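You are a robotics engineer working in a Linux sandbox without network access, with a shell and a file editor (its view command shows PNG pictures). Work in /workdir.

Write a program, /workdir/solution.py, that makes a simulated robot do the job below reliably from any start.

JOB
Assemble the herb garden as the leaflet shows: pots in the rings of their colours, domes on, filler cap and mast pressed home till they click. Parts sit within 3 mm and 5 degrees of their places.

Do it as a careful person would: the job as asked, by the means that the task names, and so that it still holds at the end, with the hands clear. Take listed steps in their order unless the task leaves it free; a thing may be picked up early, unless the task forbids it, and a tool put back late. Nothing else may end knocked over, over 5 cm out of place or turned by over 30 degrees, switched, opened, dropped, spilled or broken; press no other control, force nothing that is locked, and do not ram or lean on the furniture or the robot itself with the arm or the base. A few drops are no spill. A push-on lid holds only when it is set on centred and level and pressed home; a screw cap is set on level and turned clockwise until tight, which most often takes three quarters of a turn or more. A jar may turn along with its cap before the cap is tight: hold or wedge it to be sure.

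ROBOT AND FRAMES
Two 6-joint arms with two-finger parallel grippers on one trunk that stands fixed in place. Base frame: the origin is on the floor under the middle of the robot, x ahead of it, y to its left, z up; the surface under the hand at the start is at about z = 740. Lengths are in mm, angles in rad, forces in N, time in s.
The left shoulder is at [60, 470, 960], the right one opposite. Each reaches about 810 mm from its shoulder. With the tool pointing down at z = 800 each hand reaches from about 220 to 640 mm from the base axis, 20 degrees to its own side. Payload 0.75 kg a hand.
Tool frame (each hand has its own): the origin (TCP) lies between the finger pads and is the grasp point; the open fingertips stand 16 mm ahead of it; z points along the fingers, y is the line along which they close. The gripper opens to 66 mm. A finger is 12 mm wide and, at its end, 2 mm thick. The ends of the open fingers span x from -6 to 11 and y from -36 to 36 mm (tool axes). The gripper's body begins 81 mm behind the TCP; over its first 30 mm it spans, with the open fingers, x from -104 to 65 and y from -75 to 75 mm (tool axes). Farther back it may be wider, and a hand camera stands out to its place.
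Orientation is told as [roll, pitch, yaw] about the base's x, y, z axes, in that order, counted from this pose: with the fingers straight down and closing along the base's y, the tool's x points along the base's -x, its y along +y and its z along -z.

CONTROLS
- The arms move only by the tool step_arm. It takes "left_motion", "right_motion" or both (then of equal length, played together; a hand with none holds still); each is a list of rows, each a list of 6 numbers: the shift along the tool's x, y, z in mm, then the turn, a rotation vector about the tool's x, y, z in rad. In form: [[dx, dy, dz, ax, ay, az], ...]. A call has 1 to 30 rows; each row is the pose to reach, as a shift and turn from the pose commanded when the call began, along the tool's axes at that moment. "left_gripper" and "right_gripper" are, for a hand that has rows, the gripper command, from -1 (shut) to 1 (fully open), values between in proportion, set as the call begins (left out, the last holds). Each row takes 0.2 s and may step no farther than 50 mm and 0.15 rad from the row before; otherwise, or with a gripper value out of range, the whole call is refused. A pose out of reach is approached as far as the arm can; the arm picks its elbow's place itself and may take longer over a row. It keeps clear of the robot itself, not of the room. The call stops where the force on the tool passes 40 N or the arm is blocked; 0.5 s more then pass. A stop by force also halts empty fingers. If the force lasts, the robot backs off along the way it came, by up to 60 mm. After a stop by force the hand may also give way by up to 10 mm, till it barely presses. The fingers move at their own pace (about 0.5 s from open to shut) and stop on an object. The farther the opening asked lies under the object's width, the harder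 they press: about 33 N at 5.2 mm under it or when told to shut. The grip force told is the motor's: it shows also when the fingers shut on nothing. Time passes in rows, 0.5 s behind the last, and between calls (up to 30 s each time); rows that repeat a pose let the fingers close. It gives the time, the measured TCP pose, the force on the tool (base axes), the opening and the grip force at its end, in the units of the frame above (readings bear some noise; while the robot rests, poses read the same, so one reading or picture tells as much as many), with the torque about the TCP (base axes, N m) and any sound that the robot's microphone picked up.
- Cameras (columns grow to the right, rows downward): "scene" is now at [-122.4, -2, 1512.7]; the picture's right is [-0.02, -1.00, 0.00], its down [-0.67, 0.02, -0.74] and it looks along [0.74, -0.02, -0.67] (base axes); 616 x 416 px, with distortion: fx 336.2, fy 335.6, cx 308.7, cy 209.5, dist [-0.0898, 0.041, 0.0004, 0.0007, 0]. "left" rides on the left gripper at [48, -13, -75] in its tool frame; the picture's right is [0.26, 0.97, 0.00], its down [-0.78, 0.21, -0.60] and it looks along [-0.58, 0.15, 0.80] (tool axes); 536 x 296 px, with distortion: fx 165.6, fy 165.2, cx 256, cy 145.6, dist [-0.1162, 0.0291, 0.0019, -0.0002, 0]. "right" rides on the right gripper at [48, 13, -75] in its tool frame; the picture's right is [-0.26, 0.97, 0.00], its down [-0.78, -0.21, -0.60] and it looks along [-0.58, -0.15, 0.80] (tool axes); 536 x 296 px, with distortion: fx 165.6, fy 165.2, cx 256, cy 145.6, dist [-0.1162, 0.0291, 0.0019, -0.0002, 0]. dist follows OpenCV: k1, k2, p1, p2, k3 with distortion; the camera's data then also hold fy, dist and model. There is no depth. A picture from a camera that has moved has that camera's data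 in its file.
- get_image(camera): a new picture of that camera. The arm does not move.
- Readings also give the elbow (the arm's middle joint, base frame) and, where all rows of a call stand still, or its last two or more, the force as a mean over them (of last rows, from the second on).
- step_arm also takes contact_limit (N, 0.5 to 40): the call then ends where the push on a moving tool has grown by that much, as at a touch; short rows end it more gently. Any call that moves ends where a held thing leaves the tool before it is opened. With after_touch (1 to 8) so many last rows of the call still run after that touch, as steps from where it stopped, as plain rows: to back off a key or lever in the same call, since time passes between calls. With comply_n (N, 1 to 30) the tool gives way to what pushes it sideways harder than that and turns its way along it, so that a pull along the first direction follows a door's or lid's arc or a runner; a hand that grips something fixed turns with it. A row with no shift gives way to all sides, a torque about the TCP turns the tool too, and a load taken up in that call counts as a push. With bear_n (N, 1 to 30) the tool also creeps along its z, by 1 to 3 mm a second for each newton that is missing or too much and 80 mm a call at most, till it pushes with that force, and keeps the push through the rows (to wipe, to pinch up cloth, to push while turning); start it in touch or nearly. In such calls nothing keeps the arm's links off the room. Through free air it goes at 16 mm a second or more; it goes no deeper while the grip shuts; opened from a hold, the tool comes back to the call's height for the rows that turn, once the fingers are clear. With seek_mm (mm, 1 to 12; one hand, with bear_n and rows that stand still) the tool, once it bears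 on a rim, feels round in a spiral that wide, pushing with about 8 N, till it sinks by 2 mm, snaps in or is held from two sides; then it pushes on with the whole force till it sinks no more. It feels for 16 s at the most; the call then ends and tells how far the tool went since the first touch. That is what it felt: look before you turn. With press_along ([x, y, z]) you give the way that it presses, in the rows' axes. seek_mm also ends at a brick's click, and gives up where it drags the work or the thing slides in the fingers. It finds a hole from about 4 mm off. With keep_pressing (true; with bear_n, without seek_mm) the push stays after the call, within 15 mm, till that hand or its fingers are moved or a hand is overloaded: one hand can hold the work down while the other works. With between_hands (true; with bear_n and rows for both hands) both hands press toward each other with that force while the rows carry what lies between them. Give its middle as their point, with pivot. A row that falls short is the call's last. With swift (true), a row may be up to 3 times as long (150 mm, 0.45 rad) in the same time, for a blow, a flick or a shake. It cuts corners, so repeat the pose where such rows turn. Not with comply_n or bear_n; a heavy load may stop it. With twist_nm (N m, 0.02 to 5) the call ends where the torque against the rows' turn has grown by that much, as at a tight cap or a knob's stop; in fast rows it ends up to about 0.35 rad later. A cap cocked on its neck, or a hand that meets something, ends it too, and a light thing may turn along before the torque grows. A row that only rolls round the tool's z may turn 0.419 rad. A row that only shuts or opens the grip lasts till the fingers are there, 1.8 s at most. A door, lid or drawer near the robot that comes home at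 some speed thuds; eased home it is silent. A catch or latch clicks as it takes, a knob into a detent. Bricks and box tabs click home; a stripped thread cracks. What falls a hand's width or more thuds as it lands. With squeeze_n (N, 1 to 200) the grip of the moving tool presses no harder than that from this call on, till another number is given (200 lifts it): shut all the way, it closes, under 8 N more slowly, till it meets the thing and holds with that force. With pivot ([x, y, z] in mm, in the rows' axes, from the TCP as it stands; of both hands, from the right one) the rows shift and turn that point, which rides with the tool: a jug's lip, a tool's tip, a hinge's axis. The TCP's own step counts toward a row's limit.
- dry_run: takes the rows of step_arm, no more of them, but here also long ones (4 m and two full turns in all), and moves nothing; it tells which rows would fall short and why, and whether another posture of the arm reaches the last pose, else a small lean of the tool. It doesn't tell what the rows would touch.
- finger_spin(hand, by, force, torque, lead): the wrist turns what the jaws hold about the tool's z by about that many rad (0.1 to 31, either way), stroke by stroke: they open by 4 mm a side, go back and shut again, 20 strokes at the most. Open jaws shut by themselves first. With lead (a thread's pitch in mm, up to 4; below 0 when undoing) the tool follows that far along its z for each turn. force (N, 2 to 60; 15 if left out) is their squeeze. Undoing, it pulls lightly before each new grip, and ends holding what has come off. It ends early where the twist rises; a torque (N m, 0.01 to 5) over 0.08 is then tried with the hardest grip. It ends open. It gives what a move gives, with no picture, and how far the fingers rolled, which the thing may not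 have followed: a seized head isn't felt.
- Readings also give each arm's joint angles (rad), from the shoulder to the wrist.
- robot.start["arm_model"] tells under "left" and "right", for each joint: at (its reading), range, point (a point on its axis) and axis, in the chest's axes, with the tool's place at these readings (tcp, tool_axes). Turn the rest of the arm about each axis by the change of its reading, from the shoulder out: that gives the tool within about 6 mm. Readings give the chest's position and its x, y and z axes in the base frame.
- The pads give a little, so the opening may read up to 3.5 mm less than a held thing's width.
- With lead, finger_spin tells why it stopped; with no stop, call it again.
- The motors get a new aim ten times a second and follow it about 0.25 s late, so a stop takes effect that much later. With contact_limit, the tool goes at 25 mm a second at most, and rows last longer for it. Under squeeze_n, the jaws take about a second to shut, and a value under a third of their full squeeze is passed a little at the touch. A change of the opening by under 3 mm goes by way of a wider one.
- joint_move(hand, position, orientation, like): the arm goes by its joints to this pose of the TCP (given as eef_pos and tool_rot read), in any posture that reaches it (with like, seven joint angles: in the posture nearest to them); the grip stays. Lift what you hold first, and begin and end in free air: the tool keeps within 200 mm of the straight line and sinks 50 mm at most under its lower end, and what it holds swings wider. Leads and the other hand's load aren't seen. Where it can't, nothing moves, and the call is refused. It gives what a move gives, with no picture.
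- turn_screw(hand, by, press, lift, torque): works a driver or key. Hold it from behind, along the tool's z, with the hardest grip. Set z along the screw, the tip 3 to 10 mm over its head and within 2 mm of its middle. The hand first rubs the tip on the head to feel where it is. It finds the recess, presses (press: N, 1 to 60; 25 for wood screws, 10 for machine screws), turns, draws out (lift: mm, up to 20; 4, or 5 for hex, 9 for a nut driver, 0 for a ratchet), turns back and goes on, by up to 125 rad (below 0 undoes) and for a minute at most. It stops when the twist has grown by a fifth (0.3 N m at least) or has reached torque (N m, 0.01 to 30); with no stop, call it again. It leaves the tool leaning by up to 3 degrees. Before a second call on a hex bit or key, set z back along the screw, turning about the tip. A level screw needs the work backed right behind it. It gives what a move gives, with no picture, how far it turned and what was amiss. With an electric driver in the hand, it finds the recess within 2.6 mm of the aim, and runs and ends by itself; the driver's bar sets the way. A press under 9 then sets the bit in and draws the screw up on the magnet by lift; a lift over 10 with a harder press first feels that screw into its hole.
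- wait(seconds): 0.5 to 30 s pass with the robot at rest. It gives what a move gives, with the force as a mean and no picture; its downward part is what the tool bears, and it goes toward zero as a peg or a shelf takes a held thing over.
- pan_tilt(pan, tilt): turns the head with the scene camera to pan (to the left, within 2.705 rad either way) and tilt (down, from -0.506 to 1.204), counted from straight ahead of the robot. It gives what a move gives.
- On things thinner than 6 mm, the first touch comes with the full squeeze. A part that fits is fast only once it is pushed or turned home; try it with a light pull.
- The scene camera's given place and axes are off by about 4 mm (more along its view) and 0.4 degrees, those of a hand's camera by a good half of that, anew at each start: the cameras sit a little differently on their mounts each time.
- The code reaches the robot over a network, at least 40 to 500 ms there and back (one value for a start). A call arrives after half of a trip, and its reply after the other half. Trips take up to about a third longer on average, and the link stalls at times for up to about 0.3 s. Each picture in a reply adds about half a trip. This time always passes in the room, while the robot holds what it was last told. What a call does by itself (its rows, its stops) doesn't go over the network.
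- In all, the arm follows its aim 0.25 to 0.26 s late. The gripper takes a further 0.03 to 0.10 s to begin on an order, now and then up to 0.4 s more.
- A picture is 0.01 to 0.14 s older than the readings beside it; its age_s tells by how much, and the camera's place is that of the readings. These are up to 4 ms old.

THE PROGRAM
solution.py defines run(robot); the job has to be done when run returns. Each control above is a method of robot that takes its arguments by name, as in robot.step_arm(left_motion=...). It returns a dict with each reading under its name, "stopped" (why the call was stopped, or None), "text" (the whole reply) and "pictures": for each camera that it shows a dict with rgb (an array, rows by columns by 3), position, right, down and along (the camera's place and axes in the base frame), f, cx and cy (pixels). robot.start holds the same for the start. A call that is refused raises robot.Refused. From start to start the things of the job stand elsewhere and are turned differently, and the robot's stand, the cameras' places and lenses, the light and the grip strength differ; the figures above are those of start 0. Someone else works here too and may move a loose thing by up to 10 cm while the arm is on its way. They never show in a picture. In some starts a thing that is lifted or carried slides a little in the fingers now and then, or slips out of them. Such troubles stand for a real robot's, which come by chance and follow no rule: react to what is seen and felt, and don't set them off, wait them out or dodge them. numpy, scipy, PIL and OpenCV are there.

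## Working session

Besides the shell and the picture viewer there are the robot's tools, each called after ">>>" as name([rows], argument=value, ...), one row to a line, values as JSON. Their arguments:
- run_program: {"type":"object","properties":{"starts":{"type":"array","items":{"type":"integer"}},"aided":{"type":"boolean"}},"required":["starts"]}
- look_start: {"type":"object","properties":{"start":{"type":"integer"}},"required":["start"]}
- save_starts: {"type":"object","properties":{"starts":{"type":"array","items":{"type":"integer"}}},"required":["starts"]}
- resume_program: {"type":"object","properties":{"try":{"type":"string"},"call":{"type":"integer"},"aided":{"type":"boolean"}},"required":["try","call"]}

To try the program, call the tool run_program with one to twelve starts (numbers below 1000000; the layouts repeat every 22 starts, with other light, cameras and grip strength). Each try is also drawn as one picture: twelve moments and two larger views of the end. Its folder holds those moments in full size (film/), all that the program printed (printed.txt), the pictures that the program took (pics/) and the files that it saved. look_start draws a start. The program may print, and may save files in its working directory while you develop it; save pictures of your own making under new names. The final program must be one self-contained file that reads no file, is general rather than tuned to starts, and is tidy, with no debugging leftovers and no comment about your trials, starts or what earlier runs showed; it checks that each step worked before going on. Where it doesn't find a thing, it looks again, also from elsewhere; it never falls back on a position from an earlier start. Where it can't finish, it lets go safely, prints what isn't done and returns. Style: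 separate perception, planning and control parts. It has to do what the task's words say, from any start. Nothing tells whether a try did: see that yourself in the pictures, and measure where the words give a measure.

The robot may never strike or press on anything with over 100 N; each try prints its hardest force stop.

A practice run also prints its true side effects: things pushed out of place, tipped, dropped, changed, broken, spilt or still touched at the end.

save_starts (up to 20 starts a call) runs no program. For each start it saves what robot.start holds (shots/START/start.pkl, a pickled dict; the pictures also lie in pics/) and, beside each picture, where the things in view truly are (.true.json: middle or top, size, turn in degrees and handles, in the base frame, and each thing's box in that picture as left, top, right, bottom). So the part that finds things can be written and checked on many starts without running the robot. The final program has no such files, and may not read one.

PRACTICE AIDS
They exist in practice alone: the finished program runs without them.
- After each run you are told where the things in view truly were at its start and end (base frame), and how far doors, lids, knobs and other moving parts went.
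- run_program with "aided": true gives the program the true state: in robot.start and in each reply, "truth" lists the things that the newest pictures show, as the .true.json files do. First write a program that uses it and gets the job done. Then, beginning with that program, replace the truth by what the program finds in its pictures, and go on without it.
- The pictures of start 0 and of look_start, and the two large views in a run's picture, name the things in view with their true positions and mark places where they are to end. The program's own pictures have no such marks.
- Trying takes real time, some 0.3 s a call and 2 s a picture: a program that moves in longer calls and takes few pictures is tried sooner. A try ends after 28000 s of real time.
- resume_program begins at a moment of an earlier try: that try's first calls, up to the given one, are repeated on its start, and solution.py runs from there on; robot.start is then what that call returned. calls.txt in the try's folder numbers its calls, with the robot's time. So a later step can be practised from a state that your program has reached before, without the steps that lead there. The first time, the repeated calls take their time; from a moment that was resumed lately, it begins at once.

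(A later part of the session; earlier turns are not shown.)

```bash
cd /workdir/runs/004_start0; ls . pics film; cut -c1-600 printed.txt; cat calls.txt | cut -c1-200
```

```text
.:
calls.txt
film
film.png
pics
printed.txt
solution.py

film:
00_0s.png
01_0s.png
02_2s.png
03_2s.png
04_2s.png
05_2s.png
06_9s.png
07_9s.png
08_9s.png
09_9s.png
10_14s.png
11_14s.png

pics:
000_left.json
000_left.png
000_right.json
000_right.png
000_scene.json
000_scene.png
002_scene.json
002_scene.png
005_right.json
005_right.png
007_right.json
007_right.png
010_right.json
010_right.png
012_right.json
012_right.png
014_right.json
014_right.png
['Refused', '_answer', '_n', 'start']
left cmd [ 400.  300. 1000.] [0, 0, 0] -> [398.7, 297.5, 992.7] [-0.002, 0.016, 0.002] [3.8, -1.7, 0.1] None [] 2.4
time_s: 2.4
left_eef_pos: [398.7, 297.5, 992.7]
left_tool_rot: [-0.002, 0.016, 0.002]
left_contact_force: [3.8, -1.7, 0.1]
left_mean force: [4.36, -2.31, 0.75]
left_wrist_torque: [0.13, 0.1, -0.01]
left_opening: 66.0
left_gripper_force: 0.0
left_joint angles: [0.466, 0.099, 0.0, 1.674, 0.009, 1.384, 0.466]
left_elbow: [140.1, 430.4, 1252.1]
right_eef_pos: [428.3, -302.9, 1001.9]
right_tool_rot: [-0.007, 0.01, 0.001]
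right_contact_force: [0.1, 0.6, -0.5]
right_mean force: [-0.16, -0.2, -0.73]
right_wrist_torque: [0.06, -0.09, 0.01]
right_opening: 66.1
right_gripper_force: 0.1
right_joint angles: [0.428, 0.173, 0.0, 1.545, -0.002, 1.436, 0.424]
right_elbow: [159.7, -424.7, 1248.1]
left joints allow a turn about the tool's z of: [3.491, -2.443]
chest position: [-0.0, 0.0, 960.1]
chest axes: [[1.0, 0.0, 0.0], [0.0, 1.0, 0.0], [0.0, 0.0, 1.0]]
head pan, tilt: [-0.024, 0.731]
dict_keys(['stopped', 'text', 'time_s', 'left_eef_pos', 'left_tool_rot', 'left_contact_force', 'left_mean force', 'left_wrist_torque', 'left_opening', 'left_gripper_force', 'left_joint angles', 'left_elbow', 'right_eef_pos', 'right_tool_rot', 'right_contact_force', 'right_mean force', 'right_wrist_torque', 'right_opening', 'right_gripper_force', 'right_joint angles', 'right_elbow', "left joints allow a turn about the tool's z of", 'chest position', 'chest axes', 'head pan, tilt', 'truth', 'pictures'])
taken
dict_keys(['stopped', 'text', 'taken', 'truth', 'pictures'])
right cmd [ 500. -200. 1050.] [0, 0, 0] -> [501.8, -201.6, 1051.1] [0.0, -0.003, 0.005] [-7.4, -4.1, -3.9] None [] 4.3
right cmd [ 600. -100. 1020.] [0, -0.7, 0] -> [599.9, -102.1, 1020.6] [-0.011, -0.691, 0.007] [-5.8, -6.3, -1.8] None [] 6.4
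right cmd [680. -30. 950.] [0, -0.8, 0] -> [617.1, -86.3, 1012.0] [0.01, -0.73, -0.009] [-1.9, -2.0, -0.5] None [] 7.3
right cmd [ 680. -130.  950.] [0, -0.8, 0] -> [617.5, -185.4, 987.0] [-0.021, -0.697, 0.01] [6.5, 5.0, 0.8] None [] 9.1
right cmd [ 680. -130.  880.] [0, -0.8, 0] -> [611.3, -187.1, 940.2] [0.005, -0.724, -0.008] [1.7, 1.5, 1.5] None [] 10.5
right cmd [680. -30. 880.] [0, -0.8, 0] -> [610.2, -89.4, 937.8] [0.0, -0.724, -0.002] [-6.4, -6.0, -0.9] None [] 12.2
right cmd [550. -30. 950.] [0, 0, 0] -> [547.0, -87.3, 980.0] [0.002, -0.337, 0.004] [-2.1, -1.9, -0.3] None [] 13.6
{'stopped': None, 'text': 'right hand would fall short: row 2 (row 2: the arm is stretched; short by 495.0 mm and 0.0 rad; no clear posture reaches the last pose from here)', 'right hand would fall short': 'row 2 (row 2: the arm is stretched; short by 495.0 mm and 0.0 rad; no clear posture reaches the last pose from here)', 'truth': [{'name': 'herb trough', 'centre': [563.0, -26.0, 776.0], 'size': [280.0, 177.0, 72.0], 'yaw': -98.0, 'tilt': 0, 'foot_top_z': [740.0, 812.0]}, {'name': 'float gauge', 'centre': [408.0, -164.0, 781.0], 'size': [30.0, 30.0, 82.0], 'yaw': -105.0, 'tilt': 0, 'foot_top
1 2.4 s step_arm
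2 2.5 s get_image
3 4.3 s step_arm
4 6.4 s step_arm
5 6.5 s get_image
6 7.3 s step_arm
7 7.3 s get_image
8 9.1 s step_arm
9 9.1 s get_image
10 10.5 s step_arm
11 10.6 s get_image
12 12.2 s step_arm
13 12.2 s get_image
14 13.6 s step_arm
15 13.7 s dry_run
```

View /workdir/runs/004_start0/film.png

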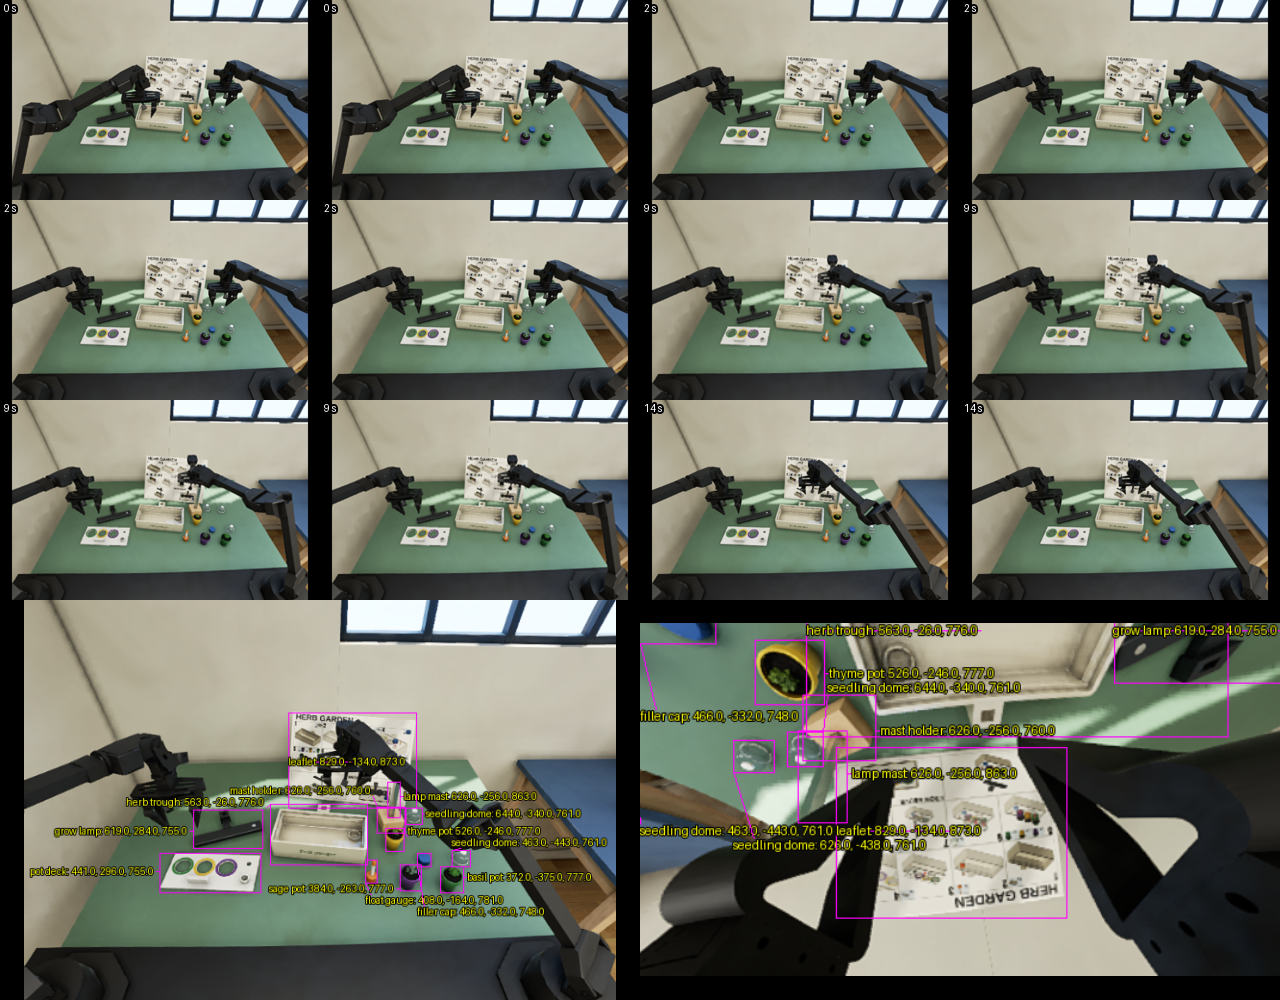

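```bash
cd /workdir; cat > mont.py <<'EOF'
import sys,cv2,numpy as np
# usage: mont.py out cols scale [r] files...
out=sys.argv[1]; cols=int(sys.argv[2]); sc=float(sys.argv[3]); fs=sys.argv[4:]
rot=False
if fs[0]=='r': rot=True; fs=fs[1:]
ims=[]
for f in fs:
    crop=None
    if ':' in f: f,c=f.split(':'); crop=[int(x) for x in c.split(',')]
    im=cv2.imread(f)
    if crop: im=im[crop[1]:crop[3],crop[0]:crop[2]]
    if rot and 'scene' not in f: im=im[::-1,::-1]
    im=cv2.resize(im,None,fx=sc,fy=sc,interpolation=cv2.INTER_CUBIC if sc>=1 else cv2.INTER_AREA)
    cv2.putText(im,f.split('/')[-1][:-4],(2,12),0,0.45,(0,0,255),1)
    ims.append(im)
h=max(i.shape[0] for i in ims); w=max(i.shape[1] for i in ims)
M=np.zeros((h*((len(ims)+cols-1)//cols),w*cols,3),np.uint8)
for k,i in enumerate(ims): M[k//cols*h:k//cols*h+i.shape[0],k%cols*w:k%cols*w+i.shape[1]]=i
cv2.imwrite(out,M)
EOF
P=runs/004_start0/pics; python3 mont.py m.png 2 1.4 r $P/005_right.png $P/010_right.png $P/012_right.png $P/014_right.png
```

```text
(no output)
```

View /workdir/m.png

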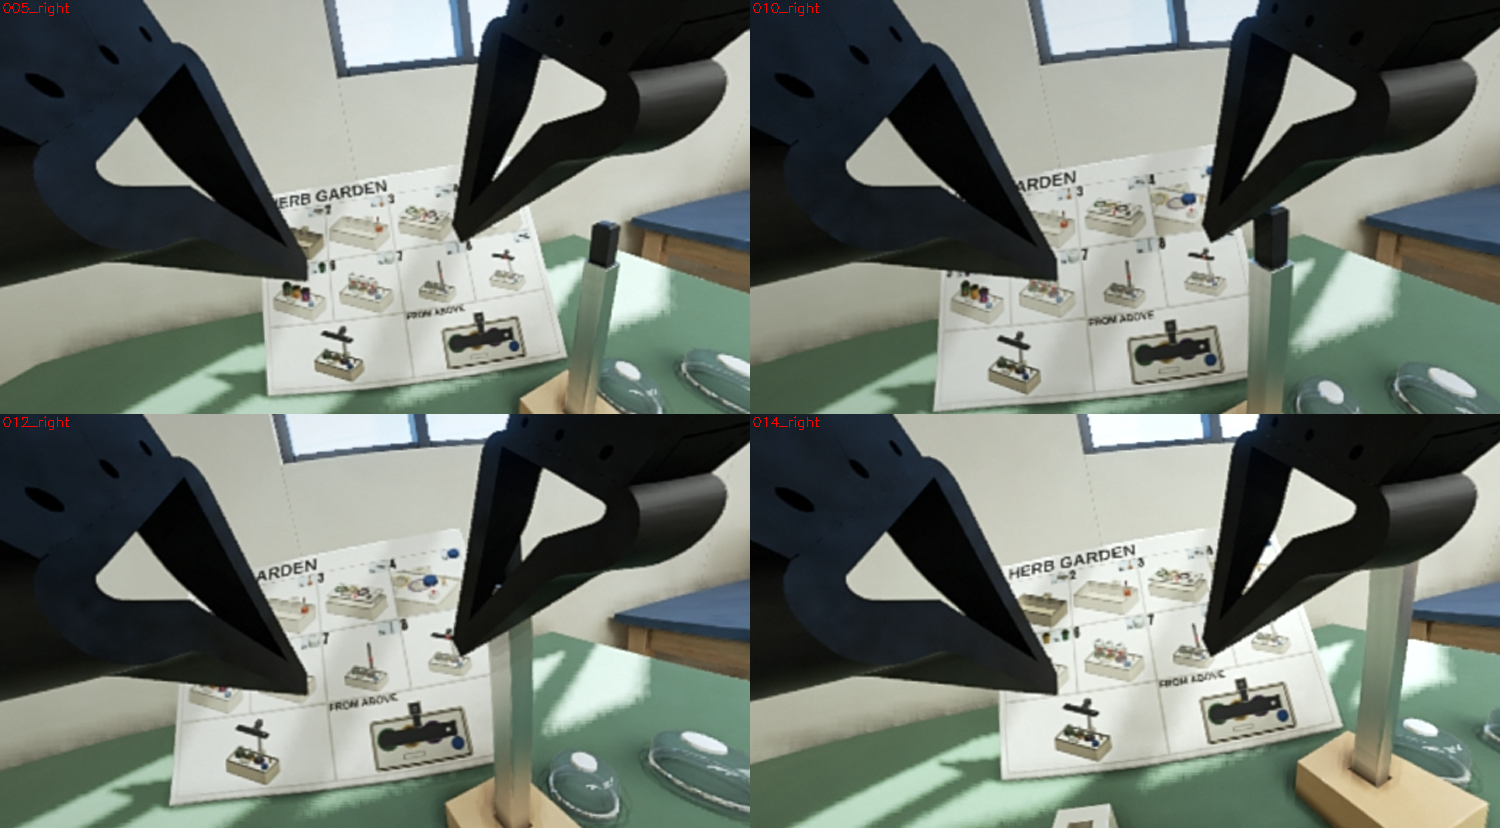

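```bash
mkdir -p /workdir/dev; cd /workdir/dev; cat > explib.py <<'EOF'
import numpy as np, pickle, os, sys, cv2
from scipy.spatial.transform import Rotation as Rot
np.set_printoptions(precision=2,suppress=True,linewidth=200)
R0=np.diag([-1.,1,-1])
def rotm(rpy): return Rot.from_euler('xyz',rpy).as_matrix()@R0
def rv(v): return Rot.from_rotvec(v).as_matrix()
def unit(v): v=np.array(v,float); return v/np.linalg.norm(v)
def Rz(a): return rv([0,0,a])
def Ry(a): return rv([0,a,0])
def Rx(a): return rv([a,0,0])
SH={'left':np.array([60,470,960.]),'right':np.array([60,-470,960.])}
def tool(yaw,tilt,spin=0):
    "deg; lean outward along yaw"
    return Rz(np.radians(yaw))@Ry(-np.radians(tilt))@Rz(np.radians(spin))@R0
def wd(n,p,R): return np.linalg.norm(p-200*R[:,2]-SH[n])
def radial(n,p): d=np.array(p)-SH[n]; return np.degrees(np.arctan2(d[1],d[0]))
CAMP={'left':np.array([48,-13,-75.]),'right':np.array([48,13,-75.])}
CAMA={'left':unit([-.58,.15,.8]),'right':unit([-.58,-.15,.8])}
LOG=[]
class Arm:
    def __init__(s,robot,name):
        s.r=robot; s.n=name; s.last=robot.start
        s.sync()
    def sync(s):
        s.p=np.array(s.last[s.n+'_eef_pos'],float); s.R=rotm(s.last[s.n+'_tool_rot'])
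    def meas(s): return np.array(s.last[s.n+'_eef_pos'],float),rotm(s.last[s.n+'_tool_rot'])
    def go(s,p,R=None,grip=None,step=40,hold=2,quiet=False,**kw):
        p=np.array(p,float); R=s.R if R is None else R
        d=s.R.T@(p-s.p); w=Rot.from_matrix(s.R.T@R).as_rotvec()
        n=int(max(1,np.ceil(np.linalg.norm(d)/step),np.ceil(np.linalg.norm(w)/0.13)))
        if n+hold>30:
            s.go((s.p+p)/2,s.R@rv(w/2),grip,step,0,quiet,**kw); return s.go(p,R,grip,step,hold,quiet,**kw)
        rows=[list(np.r_[d,w]*(i+1)/n) for i in range(n)]; rows+=[rows[-1]]*hold
        a={s.n+'_motion':rows}
        if grip is not None: a[s.n+'_gripper']=grip
        o=s.r.step_arm(**a,**kw); s.p=p; s.R=R; s.last=o
        mp,mR=s.meas()
        ex=[l for l in o['text'].split('\n') if not l.startswith(('left_','right_','chest','head','time_s','left joints','right joints','truth'))]
        if not quiet or o['stopped']: print(s.n,'cmd',p,'wd %.0f'%wd(s.n,p,R),'err',mp-p,np.degrees(Rot.from_matrix(mR@R.T).as_rotvec()),'F',o[s.n+'_contact_force'],'op',o[s.n+'_opening'],o[s.n+'_gripper_force'],o['stopped'],o['time_s'],ex)
        if o['stopped']: s.sync()
        return o
    def pic(s,tag=''):
        o=s.r.get_image(camera=s.n); P=o['pictures'][s.n]
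        LOG.append(dict(tag=tag,hand=s.n,pic=P,read={k:v for k,v in s.last.items() if k not in('pictures','text','truth')},truth=o.get('truth')))
        return P
    def view(s,target,dist,R,tag='',off=(0,0,0)):
        p=np.array(target,float)-dist*(R@CAMA[s.n])-R@CAMP[s.n]+np.array(off)
        s.go(p,R); return s.pic(tag)
def save(): pickle.dump(LOG,open('log.pkl','wb'))
def truth(robot,name,o=None):
    return [t for t in (o or robot.start)['truth'] if t['name']==name]
def local(t,v): return np.array(t['centre'])+Rz(np.radians(t['yaw']))@np.array(v,float)
EOF
cat > e1.py <<'EOF'
def run(robot):
    L=Arm(robot,'left'); R=Arm(robot,'right')
    L.go([400,300,1000],tool(0,0))
    R.go([500,-200,1070],tool(30,20))
    # leaflet
    for y,z in [(-90,985),(-150,985),(-150,930),(-90,930),(-90,880),(-150,880)]:
        x=690 if y==-90 else 715
        R.go([x,y,z],tool(25,65)); R.pic('leaf')
    R.go([600,-100,1000],tool(30,45))
    tr=truth(robot,'herb trough')[0]
    R.go([480,-100,1000],tool(30,15)); R.pic('trough')
    R.go([480,-80,900],tool(30,10)); R.pic('trough')
    R.go([500,-120,860],tool(30,0)); R.pic('trough')
    R.go([600,-50,880],tool(30,45)); R.pic('trough')
    R.go([630,-40,850],tool(30,50)); R.pic('trough')
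    R.go([480,-100,1000],tool(30,15))
    R.go([350,-300,1000],tool(0,0))
    dk=truth(robot,'pot deck')[0]; lp=truth(robot,'grow lamp')[0]
    L.view(local(dk,[0,0,0]),220,tool(0,-25),'deck',off=(-30,0,0))
    L.view(local(dk,[90,0,0]),150,tool(0,-20),'deck',off=(-10,0,0))
    L.view(local(dk,[0,-30,0]),150,tool(0,10),'deck',off=(-20,0,10))
    L.go(L.p+[0,0,80])
    L.view(local(lp,[0,0,0]),220,tool(0,-10),'lamp',off=(-10,0,0))
    L.view(local(lp,[0,30,0]),150,tool(0,0),'lamp',off=(10,0,0))
    L.go(L.p+[0,0,80])
    L.view(local(lp,[0,30,0]),160,tool(-80,0),'lamp',off=(0,0,0))
    L.go(L.p+[0,0,80])
    L.view(local(lp,[0,30,0]),160,tool(80,0),'lamp',off=(0,0,0))
    save()
EOF
cat explib.py e1.py > ../solution.py
```

```text
(no output)
```

>>> run_program(starts=[0], aided=true)

```text
start 0: the program ran to its end; ended at 49 s after 44 calls; force stops 0; side effects: none; picture: runs/005_start0/film.png
truly, at the start (base frame, mm): herb trough middle [563.0, -26.0, 776.0], turned -98.0 degrees; float gauge middle [408.0, -164.0, 781.0], turned -105.0 degrees; pot deck middle [441.0, 296.0, 755.0], turned -93.0 degrees; basil pot middle [372.0, -375.0, 777.0], turned -56.0 degrees; seedling dome middle [463.0, -443.0, 761.0], turned -100.0 degrees; thyme pot middle [526.0, -246.0, 777.0], turned -81.0 degrees; seedling dome middle [644.0, -340.0, 761.0], turned -78.0 degrees; sage pot middle [384.0, -263.0, 777.0], turned -54.0 degrees; seedling dome middle [626.0, -438.0, 761.0], turned -52.0 degrees; grow lamp middle [619.0, 284.0, 755.0], turned -72.0 degrees; filler cap middle [466.0, -332.0, 748.0], turned -66.0 degrees; lamp mast middle [626.0, -256.0, 863.0], turned -82.0 degrees; mast holder middle [626.0, -256.0, 760.0], turned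 -82.0 degrees
truly, at the end (base frame, mm): herb trough middle [563.0, -26.0, 776.0], turned -98.0 degrees; float gauge middle [408.0, -164.0, 781.0], turned -105.0 degrees; pot deck middle [441.0, 296.0, 755.0], turned -93.0 degrees; basil pot middle [372.0, -375.0, 777.0], turned -56.0 degrees; seedling dome middle [463.0, -443.0, 761.0], turned -100.0 degrees; thyme pot middle [526.0, -246.0, 777.0], turned -81.0 degrees; seedling dome middle [644.0, -340.0, 761.0], turned -78.0 degrees; sage pot middle [384.0, -263.0, 777.0], turned -54.0 degrees; seedling dome middle [626.0, -438.0, 761.0], turned -52.0 degrees; grow lamp middle [619.0, 284.0, 755.0], turned -72.0 degrees; filler cap middle [466.0, -332.0, 748.0], turned -66.0 degrees; lamp mast middle [626.0, -256.0, 863.0], turned -81.0 degrees; mast holder middle [626.0, -256.0, 760.0], turned -82.0 degrees
.3  -0.4 -12.1] [-0.53  0.73 -0.15] F [2.1, 2.3, -3.5] op 66.1 0.1 None 13.9 []
right cmd [ 600. -100. 1000.] wd 545 err [  1.   -1.7 -24.4] [-1.37  1.62 -0.05] F [-0.5, -0.1, -3.2] op 66.1 0.1 None 16.8 []
right cmd [ 480. -100. 1000.] wd 560 err [ -0.5  -1.  -13.3] [-1.32  0.94  0.14] F [-2.1, -1.7, -2.8] op 66.1 0.1 None 18.8 []
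right cmd [480. -80. 900.] wd 556 err [ 2.2 -1.3  3.7] [ 0.1  -0.5   0.05] F [-2.2, -1.8, 0.3] op 66.1 0.0 None 20.5 []
right cmd [ 500. -120.  860.] wd 571 err [ 0.3 -0.5  2.9] [-0.26 -0.35  0.02] F [-6.1, -4.4, -0.2] op 66.1 0.0 None 22.0 []
right cmd [600. -50. 880.] wd 548 err [ 3.1 -0.5  2.7] [-0.41 -0.02 -0.05] F [2.6, 1.6, 1.3] op 66.1 0.1 None 24.4 []
right cmd [630. -40. 850.] wd 563 err [-2.1 -0.3  0.8] [-0.53  0.4  -0.11] F [-5.3, -4.2, 1.4] op 66.1 0.1 None 25.9 []
right cmd [ 480. -100. 1000.] wd 560 err [  0.5  -0.8 -18.2] [-1.71  1.18 -0.14] F [-0.5, 0.8, -2.5] op 66.1 0.1 None 28.2 []
right cmd [ 350. -300. 1000.] wd 413 err [ 1.6  2.  -5.2] [-0.52 -0.    0.4 ] F [3.9, 2.3, -0.1] op 66.1 0.1 None 30.3 []
left cmd [381.52 275.98 880.29] wd 461 err [-2.32 -2.98  3.41] [-0.52 -0.48  0.01] F [-4.5, 1.6, 0.4] op 66.0 0.1 None 32.1 []
left cmd [405.01 196.61 810.7 ] wd 497 err [ 0.39 -0.81  4.2 ] [-0.38  0.11  0.02] F [-4.0, 3.8, 1.1] op 66.0 0.0 None 33.7 []
left cmd [344.76 288.06 802.6 ] wd 312 err [ 0.14 -1.06 -6.5 ] [-0.12  0.89  0.27] F [3.5, -2.7, -2.2] op 66.0 0.2 None 35.8 []
left cmd [344.76 288.06 882.6 ] wd 332 err [-3.46  0.54 -9.3 ] [-0.11  1.    0.1 ] F [-0.4, -1.0, -3.3] op 66.0 0.1 None 37.2 []
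left cmd [548.1  263.98 868.4 ] wd 572 err [ 0.1  -3.48  3.3 ] [-0.79 -0.03 -0.03] F [-7.2, 3.0, -0.1] op 66.0 0.0 None 39.4 []
left cmd [618.48 283.76 800.07] wd 590 err [-0.28 -5.36  1.73] [-1.09  0.23  0.12] F [-0.8, -0.2, 1.1] op 66.0 0.0 None 41.0 []
left cmd [618.48 283.76 880.07] wd 601 err [-1.48 -3.66 -7.97] [-0.8   1.09 -0.11] F [-4.4, 1.0, -0.9] op 66.0 0.2 None 42.4 []
left cmd [628.9  335.53 808.07] wd 587 err [-2.4  -4.23 -6.87] [-0.69  0.93 -0.1 ] F [-0.9, 0.0, -0.2] op 66.0 0.1 None 45.6 []
left cmd [628.9  335.53 888.07] wd 598 err [ -2.3   -1.53 -18.87] [-0.48  2.07 -0.1 ] F [-1.3, 0.1, -2.5] op 66.0 0.1 None 47.1 []
left cmd [650.59 247.19 808.07] wd 633 err [-16.79  59.61  53.13] [  -1.     -0.52 -105.55] F [-2.1, 0.6, 0.8] op 66.0 0.1 None 49.2 ['left hand out of reach, approached as far as the arm can: row 8 (row 8: joint 2 at its end (1 is at the shoulder); short by 4.0 mm and 0.07 rad)']
```

```bash
cd /workdir; ls runs/005_start0 runs/005_start0/pics | tr '\n' ' '; head -9 runs/005_start0/printed.txt | cut -c1-250; P=runs/005_start0/pics; python3 mont.py m.png 2 1.5 r $(ls $P/*right.png | sed -n 2,7p)
```

```text
runs/005_start0: calls.txt film film.png log.pkl pics printed.txt solution.py  runs/005_start0/pics: 000_left.json 000_left.png 000_right.json 000_right.png 000_scene.json 000_scene.png 005_right.json 005_right.png 007_right.json 007_right.png 009_right.json 009_right.png 011_right.json 011_right.png 014_right.json 014_right.png 016_right.json 016_right.png 020_right.json 020_right.png 022_right.json 022_right.png 024_right.json 024_right.png 027_right.json 027_right.png 029_right.json 029_right.png 034_left.json 034_left.png 036_left.json 036_left.png 039_left.json 039_left.png 042_left.json 042_left.png 045_left.json 045_left.png 048_left.json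 048_left.png 052_left.json 052_left.png left cmd [ 400.  300. 1000.] wd 450 err [-0.9 -2.7 -7.2] [-0.12  0.92  0.12] F [3.8, -1.7, 0.1] op 66.0 0.0 None 2.4 []
right cmd [ 500. -200. 1070.] wd 538 err [-0.9 -2.5  0.6] [-0.1  -0.05 -0.25] F [-4.9, -2.2, -2.2] op 66.1 0.0 None 4.3 []
right cmd [690. -90. 985.] wd 567 err [ 0.1 -2.3  0.2] [-0.75  0.5  -0.26] F [-5.0, -3.9, -0.2] op 66.1 0.0 None 6.7 []
right cmd [ 715. -150.  985.] wd 559 err [  0.3   2.  -22.6] [-0.91  1.76  0.06] F [6.5, 4.4, -1.0] op 66.1 0.0 None 8.2 []
right cmd [ 715. -150.  930.] wd 550 err [0.2 1.2 8.6] [ 0.14 -0.41 -0.01] F [0.9, 0.7, 1.5] op 66.1 0.0 None 9.6 []
right cmd [690. -90. 930.] wd 558 err [-0.1 -0.4  2.6] [-0.12 -0.03 -0.05] F [-3.3, -4.3, 2.1] op 66.1 0.1 None 11.1 []
right cmd [690. -90. 880.] wd 556 err [ 2.2 -0.1  7.6] [ 0.2  -0.7  -0.28] F [0.5, 0.2, 1.5] op 66.1 0.0 None 12.5 []
right cmd [ 715. -150.  880.] wd 548 err [  0.3  -0.4 -12.1] [-0.53  0.73 -0.15] F [2.1, 2.3, -3.5] op 66.1 0.1 None 13.9 []
right cmd [ 600. -100. 1000.] wd 545 err [  1.   -1.7 -24.4] [-1.37  1.62 -0.05] F [-0.5, -0.1, -3.2] op 66.1 0.1 None 16.8 []
```

View /workdir/m.png

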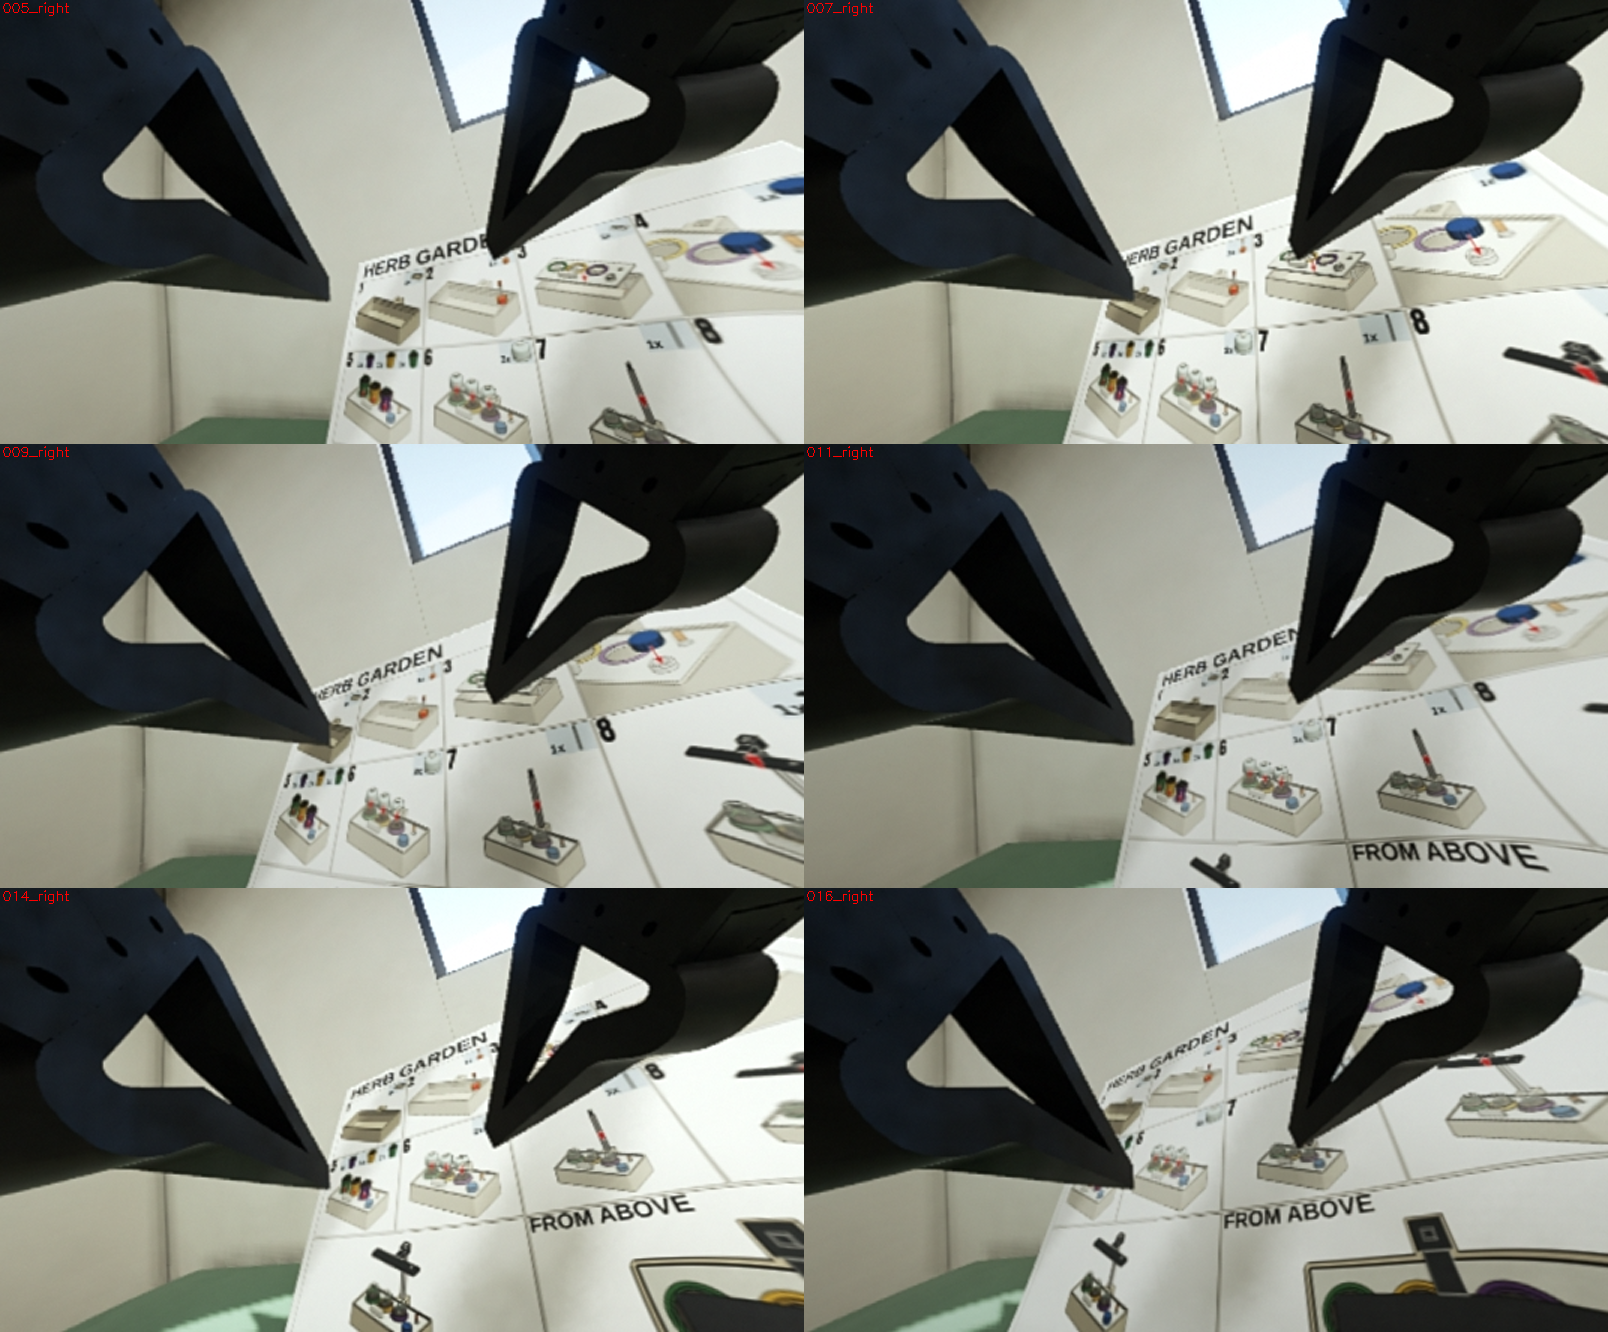

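```bash
cd /workdir; P=runs/005_start0/pics; python3 mont.py m.png 2 1.5 r $P/02[2479]_right.png; python3 mont.py c.png 2 1.5 r $P/03[469]_left.png $P/04[258]_left.png
```

```text
(no output)
```

View /workdir/m.png

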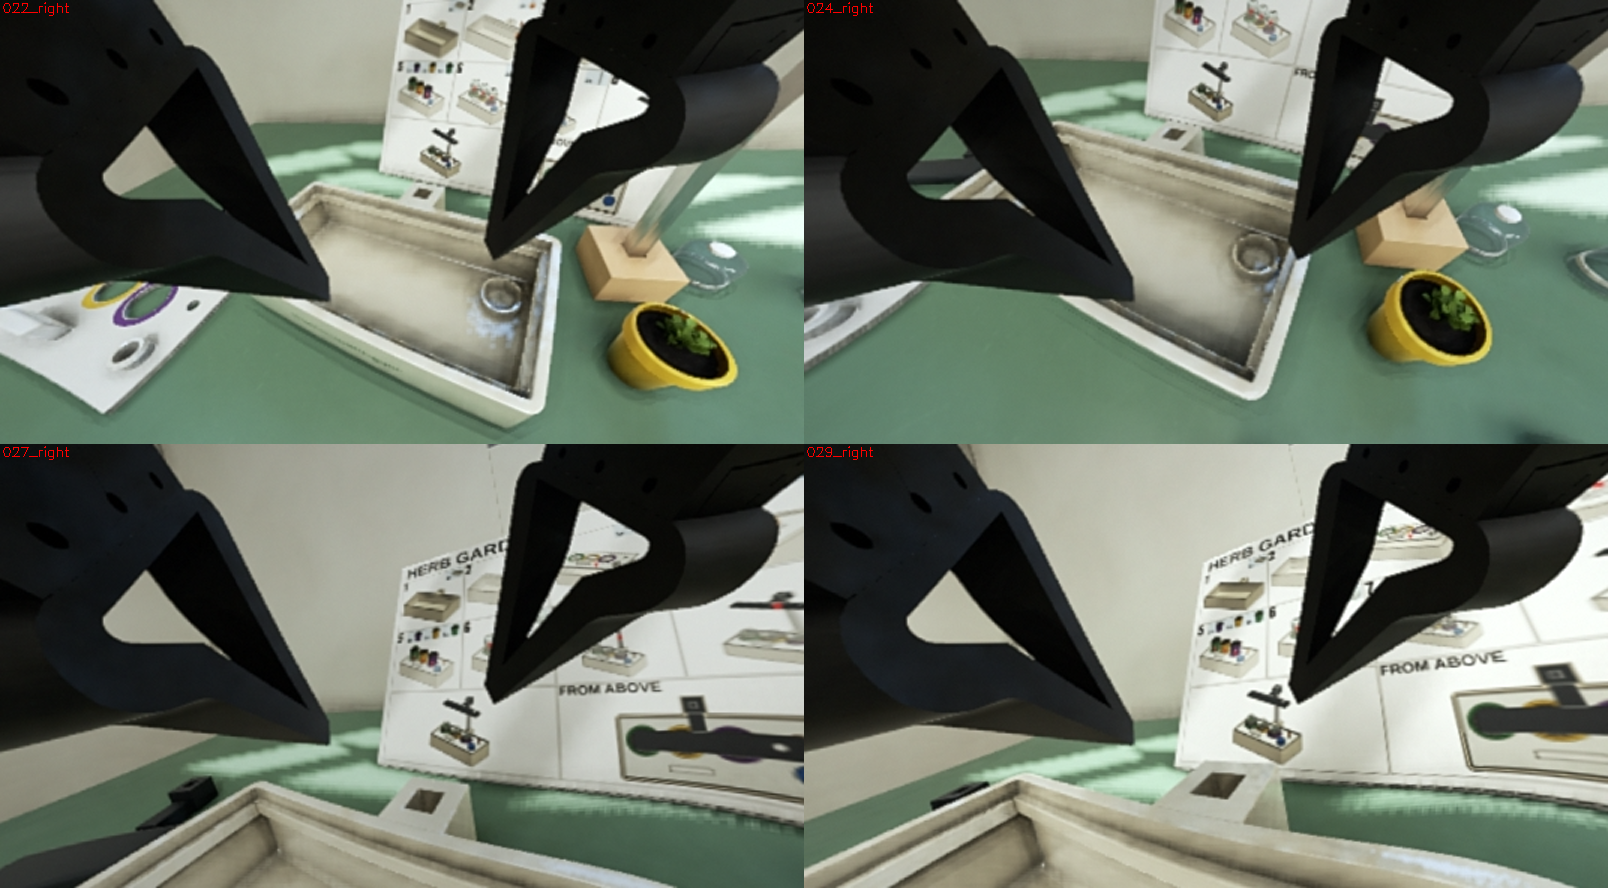

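View /workdir/c.png

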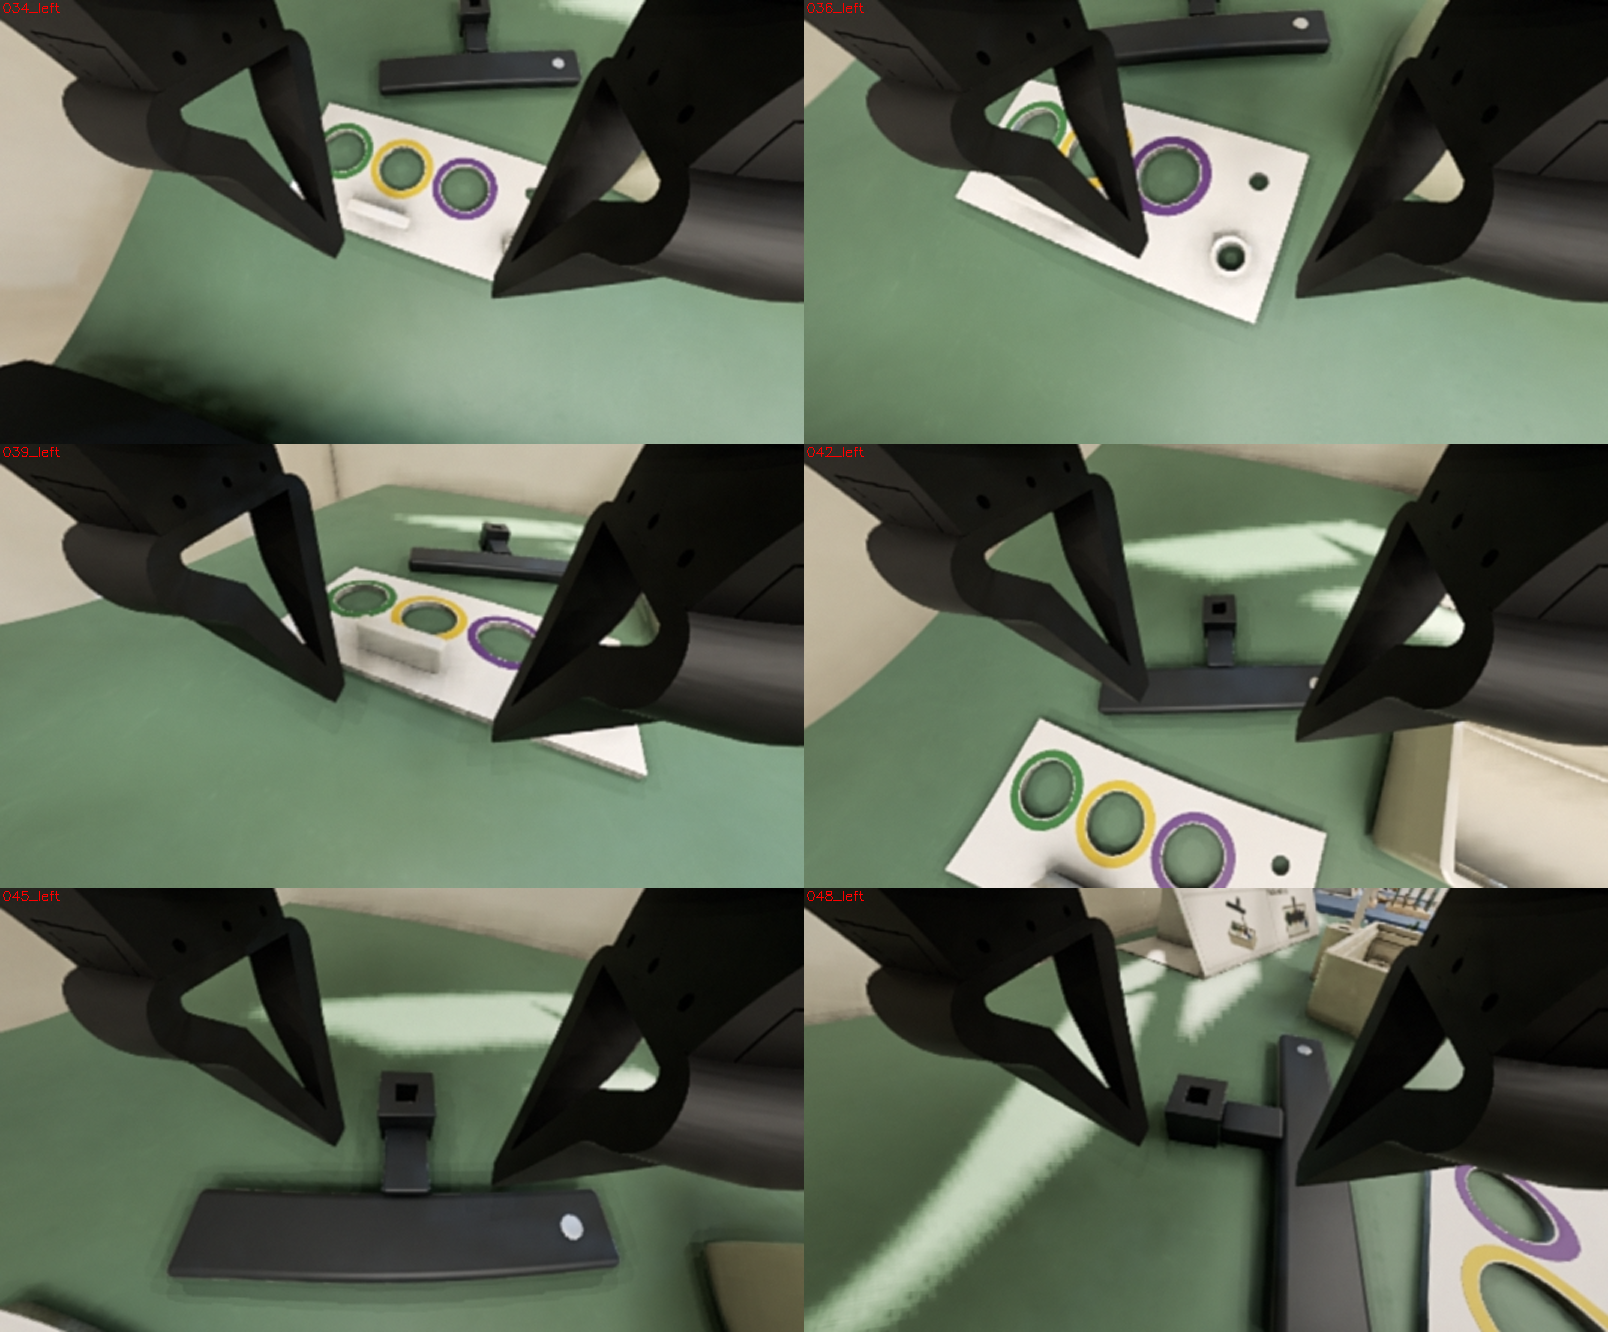

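```bash
cd /workdir/dev; cat > e2.py <<'EOF'
def run(robot):
    L=Arm(robot,'left'); R=Arm(robot,'right')
    L.go([400,300,1000],tool(0,0))
    T=lambda n,i=0: np.array(truth(robot,n)[i]['centre'])
    def at(n,i,z,back,yaw,tilt,tag):
        c=T(n,i); Rm=tool(yaw,tilt)
        p=np.array([c[0],c[1],z])-back*np.array([np.cos(np.radians(yaw)),np.sin(np.radians(yaw)),0])
        R.go([R.p[0],R.p[1],900],quiet=True); R.go([p[0],p[1],900],Rm,quiet=True); R.go(p,Rm,quiet=True); R.pic(tag)
    R.go([400,-330,900],tool(0,0)); R.pic('all')
    at('float gauge',0,850,0,40,0,'float')
    at('float gauge',0,790,50,60,15,'float')
    at('basil pot',0,840,0,0,-10,'pot')
    at('basil pot',0,785,60,0,15,'pot')
    at('thyme pot',0,840,0,30,-10,'pot')
    at('filler cap',0,830,0,0,-10,'cap')
    at('seedling dome',0,810,0,0,-10,'dome')
    at('seedling dome',0,770,35,30,15,'dome')
    at('seedling dome',2,770,35,0,15,'dome')
    R.go([R.p[0],R.p[1],900],quiet=True)
    R.go([500,-280,950],tool(25,45),quiet=True); R.go([580,-275,950],tool(10,50));R.pic('mast')
    R.go([450,-300,1000],tool(0,0),quiet=True)
    # trough, camera looking down
    R.go([470,-100,930],tool(40,-5)); R.pic('trough')
    R.go([480,-90,900],tool(40,0,-90)); R.pic('trough')
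    R.go([560,-110,900],tool(36,25,-150)); R.pic('trough')
    R.go([610,-70,900],tool(36,40,-165)); R.pic('trough')
    R.go([450,-300,1000],tool(0,0),quiet=True)
    L.go([430,40,930],tool(-45,0)); L.pic('trough')
    L.go([480,120,900],tool(-45,0)); L.pic('trough')
    L.go([560,80,900],tool(-38,25,150)); L.pic('trough')
    L.go([400,300,1000],tool(0,0))
    # finger pictures against the wall
    for A,y in ((L,300),(R,-450)):
        A.go([550,y,1200],tool(20 if y>0 else 0,80))
        for g in (1,0.6,0.2,-0.2,-0.6,-1):
            A.go(A.p,grip=g,hold=4,quiet=True); A.pic('finger')
        A.go(A.p,grip=1,hold=4,quiet=True)
    save()
EOF
cat explib.py e2.py > ../solution.py
```

```text
(no output)
```

>>> run_program(starts=[0])

```text
start 0: the program crashed; ended at 4 s after 3 calls; force stops 0; side effects: none; picture: runs/006_start0/film.png
truly, at the start (base frame, mm): herb trough middle [563.0, -26.0, 776.0], turned -98.0 degrees; float gauge middle [408.0, -164.0, 781.0], turned -105.0 degrees; pot deck middle [441.0, 296.0, 755.0], turned -93.0 degrees; basil pot middle [372.0, -375.0, 777.0], turned -56.0 degrees; seedling dome middle [463.0, -443.0, 761.0], turned -100.0 degrees; thyme pot middle [526.0, -246.0, 777.0], turned -81.0 degrees; seedling dome middle [644.0, -340.0, 761.0], turned -78.0 degrees; sage pot middle [384.0, -263.0, 777.0], turned -54.0 degrees; seedling dome middle [626.0, -438.0, 761.0], turned -52.0 degrees; grow lamp middle [619.0, 284.0, 755.0], turned -72.0 degrees; filler cap middle [466.0, -332.0, 748.0], turned -66.0 degrees; lamp mast middle [626.0, -256.0, 863.0], turned -82.0 degrees; mast holder middle [626.0, -256.0, 760.0], turned -82.0 degrees
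truly, at the end (base frame, mm): herb trough middle [563.0, -26.0, 776.0], turned -98.0 degrees; float gauge middle [408.0, -164.0, 781.0], turned -105.0 degrees; pot deck middle [441.0, 296.0, 755.0], turned -93.0 degrees; basil pot middle [372.0, -375.0, 777.0], turned -56.0 degrees; seedling dome middle [463.0, -443.0, 761.0], turned -100.0 degrees; thyme pot middle [526.0, -246.0, 777.0], turned -81.0 degrees; seedling dome middle [644.0, -340.0, 761.0], turned -78.0 degrees; sage pot middle [384.0, -263.0, 777.0], turned -54.0 degrees; seedling dome middle [626.0, -438.0, 761.0], turned -52.0 degrees; grow lamp middle [619.0, 284.0, 755.0], turned -72.0 degrees; filler cap middle [466.0, -332.0, 748.0], turned -66.0 degrees; lamp mast middle [626.0, -256.0, 863.0], turned -82.0 degrees; mast holder middle [626.0, -256.0, 760.0], turned -82.0 degrees
left cmd [ 400.  300. 1000.] wd 450 err [-1.2 -2.7 -6.7] [-0.    1.2   0.11] F [3.8, -1.7, 0.1] op 66.0 0.0 None 2.4 []
right cmd [ 400. -330.  900.] wd 393 err [ 2.5  0.2 -0.8] [-0.12  0.29  0.17] F [2.3, 1.8, 0.6] op 66.1 0.0 None 3.9 []
Traceback (most recent call last):
  File "solution.py", line 62, in run
    at('float gauge',0,850,0,40,0,'float')
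    ~~^^^^^^^^^^^^^^^^^^^^^^^^^^^^^^^^^^^^
  File "solution.py", line 58, in at
    c=T(n,i); Rm=tool(yaw,tilt)
  File "solution.py", line 56, in <lambda>
    T=lambda n,i=0: np.array(truth(robot,n)[i]['centre'])
                             ~~~~~^^^^^^^^^
  File "solution.py", line 51, in truth
    return [t for t in (o or robot.start)['truth'] if t['name']==name]
                       ~~~~~~~~~~~~~~~~~~^^^^^^^^^
KeyError: 'truth'
```

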